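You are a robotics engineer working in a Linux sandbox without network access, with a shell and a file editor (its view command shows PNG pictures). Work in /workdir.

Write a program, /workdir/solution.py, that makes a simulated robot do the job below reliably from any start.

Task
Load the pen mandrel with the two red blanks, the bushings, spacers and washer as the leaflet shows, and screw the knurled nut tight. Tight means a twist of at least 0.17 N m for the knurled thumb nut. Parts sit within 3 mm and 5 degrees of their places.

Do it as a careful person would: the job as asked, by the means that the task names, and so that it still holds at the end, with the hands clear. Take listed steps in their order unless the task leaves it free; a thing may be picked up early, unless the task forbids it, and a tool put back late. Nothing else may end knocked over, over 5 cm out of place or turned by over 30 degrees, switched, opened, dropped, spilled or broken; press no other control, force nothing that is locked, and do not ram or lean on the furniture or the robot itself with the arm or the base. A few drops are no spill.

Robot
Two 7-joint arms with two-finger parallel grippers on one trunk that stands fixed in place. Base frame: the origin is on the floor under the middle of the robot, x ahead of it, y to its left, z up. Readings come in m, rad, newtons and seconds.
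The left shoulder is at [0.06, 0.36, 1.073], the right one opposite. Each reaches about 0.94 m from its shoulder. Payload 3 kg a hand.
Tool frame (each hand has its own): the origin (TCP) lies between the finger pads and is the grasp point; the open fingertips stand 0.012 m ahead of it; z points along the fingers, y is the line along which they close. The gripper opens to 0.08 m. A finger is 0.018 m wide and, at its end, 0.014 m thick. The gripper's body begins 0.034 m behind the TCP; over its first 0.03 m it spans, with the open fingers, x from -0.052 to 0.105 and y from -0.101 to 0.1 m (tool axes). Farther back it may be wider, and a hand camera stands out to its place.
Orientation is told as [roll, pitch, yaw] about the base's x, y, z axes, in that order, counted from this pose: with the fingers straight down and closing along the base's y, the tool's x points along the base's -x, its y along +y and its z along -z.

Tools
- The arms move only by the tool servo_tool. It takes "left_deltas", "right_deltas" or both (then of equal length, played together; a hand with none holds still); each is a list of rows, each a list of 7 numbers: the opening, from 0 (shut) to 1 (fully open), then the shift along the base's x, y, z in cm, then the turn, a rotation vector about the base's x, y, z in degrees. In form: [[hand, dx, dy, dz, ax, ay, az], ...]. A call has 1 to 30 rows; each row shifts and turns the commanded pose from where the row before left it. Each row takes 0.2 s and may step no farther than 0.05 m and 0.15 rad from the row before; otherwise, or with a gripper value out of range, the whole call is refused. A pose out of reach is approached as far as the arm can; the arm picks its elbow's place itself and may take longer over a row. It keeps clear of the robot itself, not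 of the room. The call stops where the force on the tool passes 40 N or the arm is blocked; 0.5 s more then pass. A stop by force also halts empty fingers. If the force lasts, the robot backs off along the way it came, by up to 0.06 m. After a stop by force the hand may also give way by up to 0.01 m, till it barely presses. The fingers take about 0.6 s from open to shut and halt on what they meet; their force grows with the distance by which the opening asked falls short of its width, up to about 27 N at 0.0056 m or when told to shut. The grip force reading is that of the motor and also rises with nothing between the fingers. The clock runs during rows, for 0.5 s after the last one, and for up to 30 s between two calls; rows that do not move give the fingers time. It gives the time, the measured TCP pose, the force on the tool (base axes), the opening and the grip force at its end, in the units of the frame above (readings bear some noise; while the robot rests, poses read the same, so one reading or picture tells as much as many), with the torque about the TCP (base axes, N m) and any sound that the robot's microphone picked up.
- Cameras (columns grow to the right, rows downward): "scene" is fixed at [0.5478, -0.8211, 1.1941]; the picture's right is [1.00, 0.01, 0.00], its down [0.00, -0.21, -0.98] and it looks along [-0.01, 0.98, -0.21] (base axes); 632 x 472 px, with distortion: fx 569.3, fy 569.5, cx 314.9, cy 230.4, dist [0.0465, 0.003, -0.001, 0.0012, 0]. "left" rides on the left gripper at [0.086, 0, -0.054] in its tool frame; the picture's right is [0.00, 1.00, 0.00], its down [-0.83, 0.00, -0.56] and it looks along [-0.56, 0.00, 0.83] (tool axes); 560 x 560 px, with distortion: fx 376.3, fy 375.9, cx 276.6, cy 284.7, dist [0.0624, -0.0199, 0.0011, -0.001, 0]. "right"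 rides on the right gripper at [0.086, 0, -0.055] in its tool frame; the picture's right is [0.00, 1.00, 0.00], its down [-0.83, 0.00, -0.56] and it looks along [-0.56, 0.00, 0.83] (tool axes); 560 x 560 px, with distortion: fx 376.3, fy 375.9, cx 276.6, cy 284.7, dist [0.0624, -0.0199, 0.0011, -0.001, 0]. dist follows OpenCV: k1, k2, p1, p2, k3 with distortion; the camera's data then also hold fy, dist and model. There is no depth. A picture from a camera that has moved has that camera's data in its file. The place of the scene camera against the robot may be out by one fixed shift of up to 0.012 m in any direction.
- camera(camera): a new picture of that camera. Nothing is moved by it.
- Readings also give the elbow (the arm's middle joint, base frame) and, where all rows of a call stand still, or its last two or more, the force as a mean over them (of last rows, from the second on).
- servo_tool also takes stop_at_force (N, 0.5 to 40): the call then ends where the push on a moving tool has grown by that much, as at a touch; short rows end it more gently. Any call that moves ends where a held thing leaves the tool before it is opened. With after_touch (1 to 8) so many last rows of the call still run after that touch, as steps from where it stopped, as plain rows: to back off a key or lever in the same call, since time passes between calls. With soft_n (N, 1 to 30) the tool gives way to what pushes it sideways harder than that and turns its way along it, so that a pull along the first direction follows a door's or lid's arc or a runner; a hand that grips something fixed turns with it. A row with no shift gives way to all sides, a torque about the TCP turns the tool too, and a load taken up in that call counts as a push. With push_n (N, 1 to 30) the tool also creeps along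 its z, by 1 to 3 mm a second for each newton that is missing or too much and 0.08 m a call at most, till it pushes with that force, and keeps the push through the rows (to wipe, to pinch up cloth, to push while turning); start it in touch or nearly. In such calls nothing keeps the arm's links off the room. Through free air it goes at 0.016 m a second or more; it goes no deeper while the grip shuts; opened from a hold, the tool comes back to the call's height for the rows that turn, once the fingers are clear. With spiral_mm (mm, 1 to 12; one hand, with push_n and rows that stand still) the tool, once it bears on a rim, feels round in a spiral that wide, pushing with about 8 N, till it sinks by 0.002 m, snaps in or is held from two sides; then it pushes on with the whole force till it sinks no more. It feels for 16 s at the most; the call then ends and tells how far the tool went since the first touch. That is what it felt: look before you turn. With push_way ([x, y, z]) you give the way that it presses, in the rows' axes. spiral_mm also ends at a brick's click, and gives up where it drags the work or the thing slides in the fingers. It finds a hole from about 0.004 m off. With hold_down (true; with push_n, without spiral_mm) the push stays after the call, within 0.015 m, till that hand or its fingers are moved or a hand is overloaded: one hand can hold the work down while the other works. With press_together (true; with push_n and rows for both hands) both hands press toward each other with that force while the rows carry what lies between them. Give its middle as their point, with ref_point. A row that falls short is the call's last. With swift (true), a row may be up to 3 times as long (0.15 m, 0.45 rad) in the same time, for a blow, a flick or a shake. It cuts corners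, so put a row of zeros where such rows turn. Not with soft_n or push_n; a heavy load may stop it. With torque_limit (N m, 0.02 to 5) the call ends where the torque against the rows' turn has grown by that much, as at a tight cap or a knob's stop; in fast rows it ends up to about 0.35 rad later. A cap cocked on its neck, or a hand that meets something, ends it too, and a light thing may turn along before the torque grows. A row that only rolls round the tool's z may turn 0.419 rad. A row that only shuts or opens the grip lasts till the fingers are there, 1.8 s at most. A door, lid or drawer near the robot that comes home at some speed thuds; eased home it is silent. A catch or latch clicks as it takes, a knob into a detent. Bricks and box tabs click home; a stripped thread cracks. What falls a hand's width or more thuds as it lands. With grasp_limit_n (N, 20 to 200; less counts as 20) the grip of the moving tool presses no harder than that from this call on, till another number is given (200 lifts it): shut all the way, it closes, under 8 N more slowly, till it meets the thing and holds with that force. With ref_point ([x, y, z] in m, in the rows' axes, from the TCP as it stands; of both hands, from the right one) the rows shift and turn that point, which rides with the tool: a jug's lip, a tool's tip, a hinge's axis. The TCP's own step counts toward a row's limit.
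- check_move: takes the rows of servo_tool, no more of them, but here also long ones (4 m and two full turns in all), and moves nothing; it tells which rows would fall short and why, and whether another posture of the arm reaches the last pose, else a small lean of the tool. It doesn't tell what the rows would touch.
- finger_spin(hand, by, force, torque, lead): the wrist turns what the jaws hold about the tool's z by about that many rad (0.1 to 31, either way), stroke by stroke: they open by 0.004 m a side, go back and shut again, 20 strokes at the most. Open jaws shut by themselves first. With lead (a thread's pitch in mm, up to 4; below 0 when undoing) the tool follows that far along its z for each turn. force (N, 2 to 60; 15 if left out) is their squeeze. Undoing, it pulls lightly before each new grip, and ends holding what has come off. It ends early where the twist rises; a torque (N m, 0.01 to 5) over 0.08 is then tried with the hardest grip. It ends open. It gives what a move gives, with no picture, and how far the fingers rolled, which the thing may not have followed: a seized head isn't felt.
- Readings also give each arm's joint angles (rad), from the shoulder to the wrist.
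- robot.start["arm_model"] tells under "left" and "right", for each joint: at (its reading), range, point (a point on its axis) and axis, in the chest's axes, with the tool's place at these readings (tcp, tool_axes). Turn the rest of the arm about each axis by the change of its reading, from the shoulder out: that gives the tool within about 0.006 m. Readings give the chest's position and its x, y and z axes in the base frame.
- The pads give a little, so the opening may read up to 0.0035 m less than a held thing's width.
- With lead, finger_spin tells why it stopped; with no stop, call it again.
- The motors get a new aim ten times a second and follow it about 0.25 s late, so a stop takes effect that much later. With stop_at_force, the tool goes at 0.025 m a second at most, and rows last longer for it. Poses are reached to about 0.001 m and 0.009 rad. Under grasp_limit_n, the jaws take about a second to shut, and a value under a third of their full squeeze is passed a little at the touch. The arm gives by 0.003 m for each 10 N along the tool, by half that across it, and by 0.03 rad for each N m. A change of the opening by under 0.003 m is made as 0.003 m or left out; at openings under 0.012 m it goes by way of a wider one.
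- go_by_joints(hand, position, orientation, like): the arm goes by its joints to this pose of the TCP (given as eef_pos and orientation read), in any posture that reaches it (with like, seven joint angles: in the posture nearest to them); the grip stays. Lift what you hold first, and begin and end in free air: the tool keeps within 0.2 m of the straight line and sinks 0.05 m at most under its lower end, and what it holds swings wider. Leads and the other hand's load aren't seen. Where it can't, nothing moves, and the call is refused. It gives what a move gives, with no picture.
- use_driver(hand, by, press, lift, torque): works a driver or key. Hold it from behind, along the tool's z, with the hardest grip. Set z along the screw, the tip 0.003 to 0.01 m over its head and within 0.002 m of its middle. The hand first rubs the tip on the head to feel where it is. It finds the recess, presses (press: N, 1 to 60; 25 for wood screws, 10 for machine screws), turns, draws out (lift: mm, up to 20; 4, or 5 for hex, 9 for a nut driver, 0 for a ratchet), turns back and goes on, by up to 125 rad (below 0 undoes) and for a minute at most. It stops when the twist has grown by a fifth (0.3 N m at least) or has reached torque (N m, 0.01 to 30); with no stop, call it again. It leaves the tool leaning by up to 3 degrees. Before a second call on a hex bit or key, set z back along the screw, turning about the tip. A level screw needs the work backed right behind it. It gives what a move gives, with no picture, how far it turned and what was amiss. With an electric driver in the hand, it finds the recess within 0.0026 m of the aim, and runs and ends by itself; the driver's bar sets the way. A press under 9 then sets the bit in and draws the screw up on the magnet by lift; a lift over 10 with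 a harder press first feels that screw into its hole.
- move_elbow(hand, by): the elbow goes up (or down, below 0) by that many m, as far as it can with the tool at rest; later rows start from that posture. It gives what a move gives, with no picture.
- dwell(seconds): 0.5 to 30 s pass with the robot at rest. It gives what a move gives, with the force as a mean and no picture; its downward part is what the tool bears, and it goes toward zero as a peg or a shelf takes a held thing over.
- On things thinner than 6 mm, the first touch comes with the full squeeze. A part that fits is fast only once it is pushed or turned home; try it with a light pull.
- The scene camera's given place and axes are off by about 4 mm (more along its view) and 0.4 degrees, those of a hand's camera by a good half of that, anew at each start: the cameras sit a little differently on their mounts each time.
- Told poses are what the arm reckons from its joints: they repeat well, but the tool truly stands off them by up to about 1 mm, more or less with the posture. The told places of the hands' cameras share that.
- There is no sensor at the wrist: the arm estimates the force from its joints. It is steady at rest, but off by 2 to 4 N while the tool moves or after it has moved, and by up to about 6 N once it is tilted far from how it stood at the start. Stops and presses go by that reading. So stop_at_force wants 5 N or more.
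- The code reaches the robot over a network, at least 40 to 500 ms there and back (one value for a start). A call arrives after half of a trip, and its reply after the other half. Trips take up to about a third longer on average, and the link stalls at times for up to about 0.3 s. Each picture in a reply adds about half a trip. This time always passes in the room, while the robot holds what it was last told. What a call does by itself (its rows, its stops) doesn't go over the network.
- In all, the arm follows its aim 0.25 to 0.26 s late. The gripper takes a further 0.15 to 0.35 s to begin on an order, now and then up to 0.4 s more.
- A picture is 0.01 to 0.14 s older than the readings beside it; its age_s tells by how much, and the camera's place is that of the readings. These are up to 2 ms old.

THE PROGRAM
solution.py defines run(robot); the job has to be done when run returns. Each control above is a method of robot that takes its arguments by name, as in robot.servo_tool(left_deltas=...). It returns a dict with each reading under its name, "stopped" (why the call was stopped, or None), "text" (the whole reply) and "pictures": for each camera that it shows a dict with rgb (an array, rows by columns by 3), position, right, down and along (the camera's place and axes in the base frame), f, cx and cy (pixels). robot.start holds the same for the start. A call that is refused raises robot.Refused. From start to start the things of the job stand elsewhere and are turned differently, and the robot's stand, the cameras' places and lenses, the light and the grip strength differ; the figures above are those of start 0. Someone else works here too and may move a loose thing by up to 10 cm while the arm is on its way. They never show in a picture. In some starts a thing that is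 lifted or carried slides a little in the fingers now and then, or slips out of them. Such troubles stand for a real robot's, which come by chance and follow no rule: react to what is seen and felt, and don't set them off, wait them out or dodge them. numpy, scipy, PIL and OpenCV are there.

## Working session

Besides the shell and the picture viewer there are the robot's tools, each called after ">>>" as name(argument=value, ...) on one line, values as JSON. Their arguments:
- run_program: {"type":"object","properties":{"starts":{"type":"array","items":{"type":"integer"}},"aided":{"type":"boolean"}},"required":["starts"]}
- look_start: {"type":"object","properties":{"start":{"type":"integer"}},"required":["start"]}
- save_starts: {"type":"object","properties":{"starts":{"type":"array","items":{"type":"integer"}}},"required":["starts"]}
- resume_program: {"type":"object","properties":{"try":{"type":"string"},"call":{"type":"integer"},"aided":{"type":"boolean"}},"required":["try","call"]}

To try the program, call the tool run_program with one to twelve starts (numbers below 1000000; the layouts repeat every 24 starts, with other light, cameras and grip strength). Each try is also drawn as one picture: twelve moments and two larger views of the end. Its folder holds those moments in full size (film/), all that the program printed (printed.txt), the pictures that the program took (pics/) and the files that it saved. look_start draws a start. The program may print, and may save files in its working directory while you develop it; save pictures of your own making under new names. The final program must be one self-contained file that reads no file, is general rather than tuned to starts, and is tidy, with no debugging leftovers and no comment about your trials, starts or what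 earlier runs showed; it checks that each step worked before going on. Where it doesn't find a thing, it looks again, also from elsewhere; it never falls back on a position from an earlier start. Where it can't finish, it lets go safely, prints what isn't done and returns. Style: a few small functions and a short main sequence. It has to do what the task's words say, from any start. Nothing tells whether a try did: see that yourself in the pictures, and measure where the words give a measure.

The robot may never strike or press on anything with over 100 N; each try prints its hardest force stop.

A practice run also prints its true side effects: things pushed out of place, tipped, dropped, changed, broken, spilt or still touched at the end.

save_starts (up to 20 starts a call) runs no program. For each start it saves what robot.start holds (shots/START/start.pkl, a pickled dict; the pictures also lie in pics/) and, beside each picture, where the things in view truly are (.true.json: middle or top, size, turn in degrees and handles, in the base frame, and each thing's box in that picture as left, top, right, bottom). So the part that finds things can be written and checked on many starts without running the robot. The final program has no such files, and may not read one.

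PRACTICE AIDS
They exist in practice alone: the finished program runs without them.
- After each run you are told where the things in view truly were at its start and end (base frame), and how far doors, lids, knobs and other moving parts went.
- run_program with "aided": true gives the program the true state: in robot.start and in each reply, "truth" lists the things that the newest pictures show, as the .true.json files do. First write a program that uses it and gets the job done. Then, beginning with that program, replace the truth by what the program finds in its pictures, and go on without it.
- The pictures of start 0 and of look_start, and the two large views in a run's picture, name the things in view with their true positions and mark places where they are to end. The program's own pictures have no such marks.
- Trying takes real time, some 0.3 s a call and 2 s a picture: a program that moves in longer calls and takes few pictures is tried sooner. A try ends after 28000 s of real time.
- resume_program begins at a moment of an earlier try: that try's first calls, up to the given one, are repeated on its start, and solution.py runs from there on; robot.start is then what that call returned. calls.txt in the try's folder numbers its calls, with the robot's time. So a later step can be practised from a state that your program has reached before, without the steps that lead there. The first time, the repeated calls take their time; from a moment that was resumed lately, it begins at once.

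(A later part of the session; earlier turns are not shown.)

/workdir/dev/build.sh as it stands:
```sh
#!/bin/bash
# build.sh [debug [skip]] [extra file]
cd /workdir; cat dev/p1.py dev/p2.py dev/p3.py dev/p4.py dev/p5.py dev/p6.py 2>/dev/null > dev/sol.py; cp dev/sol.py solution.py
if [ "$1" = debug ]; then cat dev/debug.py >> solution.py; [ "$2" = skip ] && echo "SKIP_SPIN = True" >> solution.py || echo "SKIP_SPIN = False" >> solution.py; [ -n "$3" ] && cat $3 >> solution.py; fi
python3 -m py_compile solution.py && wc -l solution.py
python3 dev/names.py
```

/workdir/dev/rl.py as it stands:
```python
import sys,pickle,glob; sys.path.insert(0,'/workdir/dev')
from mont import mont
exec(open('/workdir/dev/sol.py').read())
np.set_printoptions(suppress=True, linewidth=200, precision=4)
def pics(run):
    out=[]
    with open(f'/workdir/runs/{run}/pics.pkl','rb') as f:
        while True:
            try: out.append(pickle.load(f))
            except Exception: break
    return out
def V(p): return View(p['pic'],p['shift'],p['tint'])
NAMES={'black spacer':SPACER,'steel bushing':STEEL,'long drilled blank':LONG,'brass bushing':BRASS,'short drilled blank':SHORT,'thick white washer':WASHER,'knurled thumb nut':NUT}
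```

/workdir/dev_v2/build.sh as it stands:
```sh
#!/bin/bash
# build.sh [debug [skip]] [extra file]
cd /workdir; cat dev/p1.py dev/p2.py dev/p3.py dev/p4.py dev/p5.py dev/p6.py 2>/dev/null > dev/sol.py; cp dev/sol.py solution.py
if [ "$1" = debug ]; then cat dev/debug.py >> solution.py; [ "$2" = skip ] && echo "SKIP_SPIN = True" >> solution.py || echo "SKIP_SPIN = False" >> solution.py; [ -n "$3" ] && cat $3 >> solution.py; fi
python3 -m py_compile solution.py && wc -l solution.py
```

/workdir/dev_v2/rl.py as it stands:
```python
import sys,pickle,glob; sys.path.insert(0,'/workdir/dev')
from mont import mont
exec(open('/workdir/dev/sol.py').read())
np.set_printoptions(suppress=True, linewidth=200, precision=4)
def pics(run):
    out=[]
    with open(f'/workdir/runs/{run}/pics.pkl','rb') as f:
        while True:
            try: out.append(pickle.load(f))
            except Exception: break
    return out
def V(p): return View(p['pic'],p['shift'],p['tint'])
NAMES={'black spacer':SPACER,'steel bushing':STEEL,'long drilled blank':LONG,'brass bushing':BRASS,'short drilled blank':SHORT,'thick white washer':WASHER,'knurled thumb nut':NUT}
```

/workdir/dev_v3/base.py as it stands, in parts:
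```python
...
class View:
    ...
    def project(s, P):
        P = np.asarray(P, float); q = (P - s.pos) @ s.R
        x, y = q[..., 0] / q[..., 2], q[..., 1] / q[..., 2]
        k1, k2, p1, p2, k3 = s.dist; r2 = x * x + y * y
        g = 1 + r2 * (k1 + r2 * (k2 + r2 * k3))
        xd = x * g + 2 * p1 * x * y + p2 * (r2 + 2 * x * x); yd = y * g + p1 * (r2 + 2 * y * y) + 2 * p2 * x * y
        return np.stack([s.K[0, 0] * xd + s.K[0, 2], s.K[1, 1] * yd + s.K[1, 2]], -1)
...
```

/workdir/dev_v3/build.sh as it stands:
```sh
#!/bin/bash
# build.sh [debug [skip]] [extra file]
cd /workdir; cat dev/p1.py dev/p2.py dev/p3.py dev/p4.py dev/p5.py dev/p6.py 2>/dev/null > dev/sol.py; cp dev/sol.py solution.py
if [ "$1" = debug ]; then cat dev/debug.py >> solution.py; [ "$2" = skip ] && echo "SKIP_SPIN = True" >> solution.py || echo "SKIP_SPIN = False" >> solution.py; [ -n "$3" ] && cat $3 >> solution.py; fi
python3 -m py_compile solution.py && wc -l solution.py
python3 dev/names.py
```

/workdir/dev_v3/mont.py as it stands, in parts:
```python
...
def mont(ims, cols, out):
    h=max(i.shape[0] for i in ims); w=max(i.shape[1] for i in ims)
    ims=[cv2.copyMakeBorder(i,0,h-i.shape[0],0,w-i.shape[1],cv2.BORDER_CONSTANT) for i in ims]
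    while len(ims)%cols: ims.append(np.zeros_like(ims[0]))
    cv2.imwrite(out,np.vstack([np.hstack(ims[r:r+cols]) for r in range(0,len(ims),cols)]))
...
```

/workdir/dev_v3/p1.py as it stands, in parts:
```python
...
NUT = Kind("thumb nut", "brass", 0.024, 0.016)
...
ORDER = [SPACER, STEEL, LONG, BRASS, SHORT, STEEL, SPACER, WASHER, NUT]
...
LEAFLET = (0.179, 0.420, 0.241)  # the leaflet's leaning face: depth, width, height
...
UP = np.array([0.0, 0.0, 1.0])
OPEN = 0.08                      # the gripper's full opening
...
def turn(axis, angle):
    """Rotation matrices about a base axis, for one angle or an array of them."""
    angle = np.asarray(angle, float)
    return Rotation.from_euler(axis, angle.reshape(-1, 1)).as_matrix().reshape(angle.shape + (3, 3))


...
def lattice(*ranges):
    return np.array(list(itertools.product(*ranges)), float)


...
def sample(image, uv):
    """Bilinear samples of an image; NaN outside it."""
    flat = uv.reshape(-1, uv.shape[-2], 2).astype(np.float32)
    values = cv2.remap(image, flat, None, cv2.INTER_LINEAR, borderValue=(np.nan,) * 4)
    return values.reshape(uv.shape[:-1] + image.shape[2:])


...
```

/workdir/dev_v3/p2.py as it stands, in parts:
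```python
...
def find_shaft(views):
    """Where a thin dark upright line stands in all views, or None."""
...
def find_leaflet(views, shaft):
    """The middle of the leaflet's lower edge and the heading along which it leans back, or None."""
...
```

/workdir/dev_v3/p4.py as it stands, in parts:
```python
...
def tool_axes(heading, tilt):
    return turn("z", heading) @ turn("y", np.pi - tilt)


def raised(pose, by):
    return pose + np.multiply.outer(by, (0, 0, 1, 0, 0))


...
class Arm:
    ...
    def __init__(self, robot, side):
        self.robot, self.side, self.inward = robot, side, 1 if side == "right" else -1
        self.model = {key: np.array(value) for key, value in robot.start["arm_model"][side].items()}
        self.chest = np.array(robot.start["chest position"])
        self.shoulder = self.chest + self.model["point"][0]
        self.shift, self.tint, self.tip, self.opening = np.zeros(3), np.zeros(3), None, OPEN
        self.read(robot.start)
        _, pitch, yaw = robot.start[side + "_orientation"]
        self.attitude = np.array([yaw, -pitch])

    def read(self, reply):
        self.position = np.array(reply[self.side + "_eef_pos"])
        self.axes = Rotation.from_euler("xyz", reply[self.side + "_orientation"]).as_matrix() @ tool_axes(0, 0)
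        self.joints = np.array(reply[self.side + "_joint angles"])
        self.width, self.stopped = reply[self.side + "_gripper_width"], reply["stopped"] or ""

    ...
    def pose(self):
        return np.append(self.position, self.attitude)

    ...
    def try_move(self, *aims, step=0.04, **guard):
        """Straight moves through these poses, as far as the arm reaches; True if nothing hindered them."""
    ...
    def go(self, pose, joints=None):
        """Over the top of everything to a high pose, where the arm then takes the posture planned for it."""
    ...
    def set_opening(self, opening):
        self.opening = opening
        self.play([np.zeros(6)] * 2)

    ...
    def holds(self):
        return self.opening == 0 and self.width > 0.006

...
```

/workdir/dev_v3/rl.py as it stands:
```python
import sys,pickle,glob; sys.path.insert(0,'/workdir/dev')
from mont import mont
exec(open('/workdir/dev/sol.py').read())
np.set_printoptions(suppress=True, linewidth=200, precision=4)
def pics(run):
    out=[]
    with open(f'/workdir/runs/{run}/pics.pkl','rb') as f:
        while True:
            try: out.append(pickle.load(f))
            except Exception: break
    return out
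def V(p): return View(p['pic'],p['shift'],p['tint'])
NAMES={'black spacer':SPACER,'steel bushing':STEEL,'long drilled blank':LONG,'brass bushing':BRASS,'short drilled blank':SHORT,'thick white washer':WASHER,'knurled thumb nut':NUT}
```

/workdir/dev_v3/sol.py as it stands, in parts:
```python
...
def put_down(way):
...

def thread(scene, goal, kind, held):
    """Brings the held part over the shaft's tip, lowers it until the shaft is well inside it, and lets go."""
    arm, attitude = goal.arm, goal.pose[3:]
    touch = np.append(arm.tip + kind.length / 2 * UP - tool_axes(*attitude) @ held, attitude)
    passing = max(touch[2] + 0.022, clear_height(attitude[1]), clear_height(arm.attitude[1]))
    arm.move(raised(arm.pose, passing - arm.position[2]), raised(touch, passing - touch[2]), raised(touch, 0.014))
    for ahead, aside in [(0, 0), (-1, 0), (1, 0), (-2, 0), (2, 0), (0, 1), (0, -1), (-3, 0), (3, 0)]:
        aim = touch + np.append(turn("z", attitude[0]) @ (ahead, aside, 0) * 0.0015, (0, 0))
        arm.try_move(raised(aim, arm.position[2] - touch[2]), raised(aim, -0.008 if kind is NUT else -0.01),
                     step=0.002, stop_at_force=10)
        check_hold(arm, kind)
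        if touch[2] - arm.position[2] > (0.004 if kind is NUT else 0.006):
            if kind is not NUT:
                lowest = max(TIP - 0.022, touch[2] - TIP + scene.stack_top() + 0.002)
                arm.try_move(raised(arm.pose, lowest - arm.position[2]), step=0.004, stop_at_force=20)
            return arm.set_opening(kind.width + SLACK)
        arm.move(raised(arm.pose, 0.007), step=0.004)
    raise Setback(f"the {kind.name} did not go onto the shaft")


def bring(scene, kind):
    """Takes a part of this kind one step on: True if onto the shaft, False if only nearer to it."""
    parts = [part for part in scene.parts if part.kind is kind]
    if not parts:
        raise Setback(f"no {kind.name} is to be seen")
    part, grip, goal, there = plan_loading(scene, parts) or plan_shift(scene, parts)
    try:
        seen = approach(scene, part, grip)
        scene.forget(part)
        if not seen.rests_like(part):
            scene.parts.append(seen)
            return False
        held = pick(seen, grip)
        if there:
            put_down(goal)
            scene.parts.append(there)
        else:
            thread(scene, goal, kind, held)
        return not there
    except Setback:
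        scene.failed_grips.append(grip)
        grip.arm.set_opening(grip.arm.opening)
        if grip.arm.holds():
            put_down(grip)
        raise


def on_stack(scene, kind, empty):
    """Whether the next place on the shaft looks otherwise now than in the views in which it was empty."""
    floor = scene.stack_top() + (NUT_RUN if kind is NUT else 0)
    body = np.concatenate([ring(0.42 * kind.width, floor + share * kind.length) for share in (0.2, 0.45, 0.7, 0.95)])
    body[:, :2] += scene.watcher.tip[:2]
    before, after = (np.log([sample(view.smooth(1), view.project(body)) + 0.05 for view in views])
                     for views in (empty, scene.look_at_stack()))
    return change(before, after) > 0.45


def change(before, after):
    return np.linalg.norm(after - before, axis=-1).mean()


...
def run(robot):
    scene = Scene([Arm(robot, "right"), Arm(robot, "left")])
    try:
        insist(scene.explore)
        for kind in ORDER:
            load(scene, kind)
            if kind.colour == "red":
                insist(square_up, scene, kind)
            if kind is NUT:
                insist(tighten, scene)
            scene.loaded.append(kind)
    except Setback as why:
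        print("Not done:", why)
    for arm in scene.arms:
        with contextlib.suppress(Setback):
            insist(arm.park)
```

View /workdir/tmp/f.png

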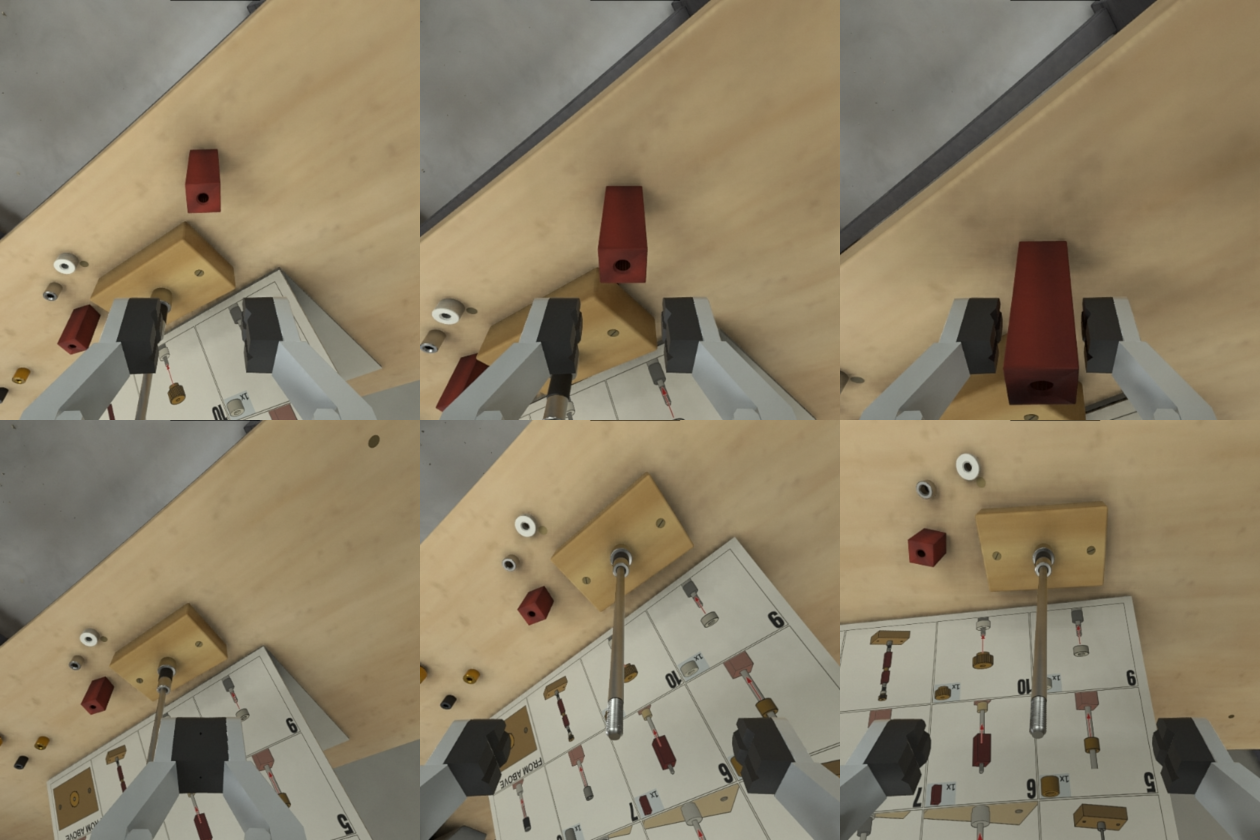

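```bash
cd /workdir && cat > tmp/slips.py <<'E'
exec(open('dev/rl.py').read())
import re,os
for d in sorted(glob.glob('runs/01[158]_*')+glob.glob('runs/02*')):
    if not os.path.exists(d+'/dbg.txt'): continue
    L=open(d+'/dbg.txt').read().split('\n'); P=None; last=None
    for l in L:
        m=re.search(r'> pick \(.*?<([a-z]+ [a-z]+) \[([^\]]*)\]',l)
        if m: last=(m[1],np.array(m[2].split(),float))
        if 'SETBACK' in l and ('left the tool' in l or 'slipped' in l):
            n=int(l[1:].split()[0]); P=P or pics(d[5:])
            after=[t for p in P if n+3<p['n']<n+45 for t in p['truth'] if t['name'] in NAMES and NAMES[t['name']].name==last[0] and t['centre'][2]<0.84]
            t=min(after,key=lambda t:np.linalg.norm(t['centre'][:2]-last[1][:2]),default=None)
            print(d[5:],n,last[0],l.split('SETBACK in ')[1].split()[0],t and (round(np.linalg.norm(t['centre'][:2]-last[1][:2]),3),t['centre'][2],t['tilt']))
E
python3 tmp/slips.py
```

```text
015_start5 153 long blank pick (np.float64(0.004), 0.826, 0)
015_start9 241 short blank pick (np.float64(0.003), 0.819, 0)
018_start28 317 thumb nut pick (np.float64(0.016), 0.813, 90)
018_start28 365 thumb nut put_down (np.float64(0.023), 0.808, 0)
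018_start32 215 black spacer pick (np.float64(0.004), 0.807, 0)
018_start32 312 thumb nut thread (np.float64(0.008), 0.808, 0)
018_start33 151 brass bushing thread (np.float64(0.038), 0.807, 90)
018_start35 221 black spacer thread (np.float64(0.012), 0.806, 90)
018_start35 324 black spacer thread (np.float64(0.09), 0.807, 0)
018_start35 424 thumb nut pick (np.float64(0.038), 0.808, 180)
018_start35 526 thumb nut thread (np.float64(0.042), 0.808, 180)
020_start35 240 white washer thread (np.float64(0.001), 0.804, 0)
020_start35 313 thumb nut thread None
020_start51 115 long blank thread (np.float64(0.663), 0.01, 90)
020_start56 230 steel bushing thread (np.float64(0.002), 0.806, 0)
020_start56 302 black spacer thread (np.float64(0.001), 0.807, 0)
```

```bash
cd /workdir && cat > dev/t_aim.py <<'E'
# aim errors at the shaft: python3 dev/t_aim.py NNN
exec(open('dev/rl.py').read())
import re
for d in sorted(glob.glob(f'runs/{sys.argv[1]}_*')):
    P=pics(d[5:]); L=open(d+'/dbg.txt').read().split('\n')
    shaft=np.mean([t['centre'][:2] for p in P[-30:] for t in p['truth'] if t['name'] in NAMES and 0.84<t['centre'][2]<1.0],0)
    print(d[5:],{s:((p['tip'][:2]-shaft)*1000).round(1) for p in P for s in [p['side']] if p['tip'] is not None}, {p['side'][0]:(p['shift']*1000).round(1) for p in P})
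    out=[]
    for i,l in enumerate(L):
        m=re.search(r'> thread \(<(\w)\w+ h(-?\d+) t(-?\d+).*> (\w+) \w+ \[([^\]]*)\]',l)
        if m:
            j=i+1; fails=0; true=None
            while j<len(L) and '> ' not in L[j][:20]:
                fails+='False' in L[j] and 'move' in L[j]
                t=re.search(r'TRUE held .*'+m[4]+r'.* \[([^\]]*)\] tilt',L[j])
                if t and true is None: true=np.array(t[1].split(),float)
                j+=1
            if true is not None: out.append(f"{m[1]}{m[2]} {m[4][:3]} {float(m[5].split()[0])*1000-true[0]:+.1f}"+'!'*fails)
    print('    ',' | '.join(out))
E
python3 dev/t_aim.py 020
```

```text
020_start30 {'right': array([0.4, 0.2]), 'left': array([-0.2,  0.3])} {'r': array([-0.5,  0. ,  4.8]), 'l': array([-0.3, -0.8, -1. ])}
     r30 bla +1.6! | l-30 ste -0.3 | r46 lon +0.6! | r30 bra +1.6 | r-44 sho +1.1!! | r15 ste +1.0 | r60 bla +0.3! | r30 whi +0.6! | r45 thu +1.1!
020_start35 {'right': array([-0.6, -0. ]), 'left': array([ 0.1, -0.2])} {'r': array([-1.2,  2.2,  2.9]), 'l': array([ 1.8,  0.8, -1.1])}
     r30 bla -0.1 | r15 ste +0.6 | l-45 lon -0.6 | r90 bra -1.1 | l-45 sho +0.0 | l-30 ste +0.6 | r30 bla -0.5 | l60 whi +0.2 | l-30 thu -0.2
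020_start48 {'right': array([-1.2,  0.3]), 'left': array([0.4, 0.3])} {'r': array([ 1.5,  2.6, -2.1]), 'l': array([0.7, 0.3, 2.1])}
     r75 bla +0.9 | r30 ste +0.6 | l-45 lon -0.2 | r45 bra +1.4 | l-45 sho -1.2 | r30 ste +1.8 | r105 bla -0.1 | r75 whi +0.6 | r60 thu +1.6
020_start49 {'right': array([ 1.6, -0.1]), 'left': array([0.3, 0.3])} {'r': array([-1.5, -1. , -2.4]), 'l': array([-0.8,  2.9,  3.5])}
     r60 bla +0.0! | l-45 ste +0.0! | l-45 lon -0.1 | l-30 bra -0.4 | r45 sho +0.7! | r45 ste +1.3!!! | r30 bla +1.3! | r90 whi +1.6! | r45 thu +0.4
020_start50 {'right': array([ 1. , -0.2])} {'r': array([-0.2, -3. , -3.8]), 'l': array([ 0.2,  1.6, -0.4])}
     r45 bla +0.4! | r30 ste +0.3! | r-45 lon +0.4! | r30 bra +0.3! | r45 sho +0.2! | r15 ste -0.2! | r120 bla +0.8!!!!! | r30 whi -0.1! | r45 thu -0.6
020_start51 {'left': array([-0.5,  0.8]), 'right': array([ 0.8, -1.1])} {'r': array([-0.6,  1. , -3.5]), 'l': array([2.1, 0.2, 2.7])}
     l-165 bla +0.0 | l-60 ste +2.8!
020_start52 {'right': array([-0.5, -0.1]), 'left': array([-0.2,  0.4])} {'r': array([-3.2,  0.2, -0.9]), 'l': array([-0.2,  1.3, -2.1])}
     r75 bla -1.8 | l-30 ste +1.2 | l-45 lon +0.6 | r30 bra -0.9 | r-45 sho -1.0 | r45 ste -0.1 | r45 bla -0.8 | r30 whi -0.9 | r75 thu -1.8
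020_start53 {'right': array([-1.4, -0.5]), 'left': array([0.1, 0.2])} {'r': array([-0. ,  0.1, -3.2]), 'l': array([-0.2, -0.7,  3.6])}
     r90 bla +1.2 | r105 ste +1.3! | r135 lon +0.6 | r45 bra +1.5 | r45 sho +0.6 | r60 ste +1.2 | r105 bla +1.0 | r45 whi +1.4 | r30 thu +1.1
020_start55 {'right': array([ 0.1, -0.8]), 'left': array([0.8, 0. ])} {'r': array([-1.6, -0.2, -0. ]), 'l': array([0.2, 0.4, 2.7])}
     r45 bla -0.9 | r90 ste +0.8 | r45 lon +0.1 | l-30 bra +0.0 | l45 sho +0.1! | l-30 ste +0.0 | r60 bla -0.3 | l-30 whi -0.3 | r105 thu -0.7
020_start56 {'right': array([1.1, 0. ]), 'left': array([-0.1, -0.5])} {'r': array([-0.1,  1. , -0.8]), 'l': array([0.6, 0.8, 1.9])}
     r0 bla +0.1 | r15 ste +0.3! | l45 lon -0.1 | r30 bra +0.4 | l45 sho -0.4 | l30 ste -0.7 | r90 bla -0.6 | r45 whi -0.3 | r30 thu +0.0
020_start57 {'right': array([-0.3, -0.2]), 'left': array([0.4, 0. ])} {'r': array([-1.1,  0.6,  0.7]), 'l': array([-0.5,  3.4, -1.5])}
     r45 bla +0.0 | l-30 ste -0.3 | l45 lon -0.1 | r45 bra -0.1 | r45 sho -0.8 | l-30 ste +0.5! | r45 bla -0.7 | r30 whi -0.4 | r45 thu -0.2
020_start58 {'right': array([-0.5,  0. ])} {'r': array([0.2, 1.1, 2.2]), 'l': array([0.6, 1.5, 0.6])}
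     r30 bla -0.9 | r30 ste -0.9 | r-45 lon -0.5 | r30 bra -0.6 | r135 sho -1.4 | r30 ste -0.4 | r60 bla -1.0 | r30 whi -0.8 | r90 thu -0.5
```

```bash
cd /workdir && python3 - <<'E'
import sys; sys.path.insert(0,'dev'); from ed import sub
sub('''def thread(scene, goal, kind, held):
    """Brings the held part over the shaft's tip, lowers it until the shaft is well inside it, and lets go."""
    arm, attitude = goal.arm, goal.pose[3:]
    touch = np.append(arm.tip + kind.length / 2 * UP - tool_axes(*attitude) @ held, attitude)
''','''def put_back(grip):
    """Returns whatever the hand still holds to where it came from, or else sets it straight down."""
    arm = grip.arm
    arm.set_opening(arm.opening)
    if arm.holds():
        with contextlib.suppress(Setback):
            put_down(grip)
    if arm.holds():
        arm.try_move(raised(arm.pose, grip.pose[2] - arm.position[2]), stop_at_force=8)
        arm.set_opening(grip.opening)


def thread(scene, goal, kind, held):
    """Brings the held part over the shaft's tip, lowers it until the shaft is well inside it, and lets go.

    If the part bears on the tip, the hand feels round for the bore, and aims better from then on.
    """
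    arm, attitude = goal.arm, goal.pose[3:]
    touch = np.append(arm.tip + arm.bias + kind.length / 2 * UP - tool_axes(*attitude) @ held, attitude)
''')
sub('''    for ahead, aside in [(0, 0), (-1, 0), (1, 0), (-2, 0), (2, 0), (0, 1), (0, -1), (-3, 0), (3, 0)]:
        aim = touch + np.append(turn("z", attitude[0]) @ (ahead, aside, 0) * 0.0015, (0, 0))
''','''    offsets = 0.0015 * lattice(range(-3, 4), range(-1, 2), [0])
    for offset in sorted(offsets, key=lambda off: np.hypot(off[0], 1.8 * off[1])) @ turn("z", attitude[0]).T:
        aim = touch + np.append(offset, (0, 0))
''')
sub('''            if kind is not NUT:
                lowest''','''            arm.bias = np.clip(arm.bias + offset / 2, -0.001, 0.001)
            if kind is not NUT:
                lowest''')
sub('''        self.shift, self.tint, self.tip, self.opening = np.zeros(3), np.zeros(3), None, OPEN
''','''        self.shift, self.tint, self.bias = np.zeros((3, 3))
        self.tip, self.opening = None, OPEN
''')
sub('''        grip.arm.set_opening(grip.arm.opening)
        if grip.arm.holds():
            put_down(grip)
''','''        put_back(grip)
''')
sub('''    return change(before, after) > 0.45


def change(before, after):
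    return np.linalg.norm(after - before, axis=-1).mean()
''','''    return np.linalg.norm(after - before, axis=-1).mean() > 0.45
''')
sub('''        print("Not done:", why)
''','''        print(f"Not done: {why}. Still to be fitted:", ", ".join(kind.name for kind in ORDER[len(scene.loaded):]))
''')
E
dev/build.sh debug noskip
cat > tmp/f.py <<'E'
exec(open('dev/rl.py').read())
ims=[]
for s in range(24,36):
    P=pics(f'018_start{s}'); cal={p['side']:(p['shift'],p['tint']) for p in P}
    views=[View(p['pic'],*cal[p['side']]) for p in P[:40]]
    sh=find_shaft(views[:8]); lf=find_leaflet(views[:8],sh)
    if lf is None: print(s,'none'); continue
    u,w=np.meshgrid(np.linspace(.5,-.5,520),np.linspace(1,0,372))
    pts=np.stack([w*LEAFLET[0],u*LEAFLET[1],w*LEAFLET[2]],-1)@turn('z',lf[3]).T+lf[:3]
    out=np.full((372,520,3),np.nan,np.float32)
    S=[sample(np.where(v.hidden[...,None],np.nan,v.rgb).astype(np.float32),v.project(pts)) for v in views[:8]]
    for im in sorted(S,key=lambda im:np.isfinite(im).sum()): out=np.where(np.isfinite(im),im,out)
    ims.append(np.nan_to_num(out).astype(np.uint8)[...,::-1])
mont(ims,3,'tmp/f.png')
E
python3 tmp/f.py
```

```text
1247 solution.py
```

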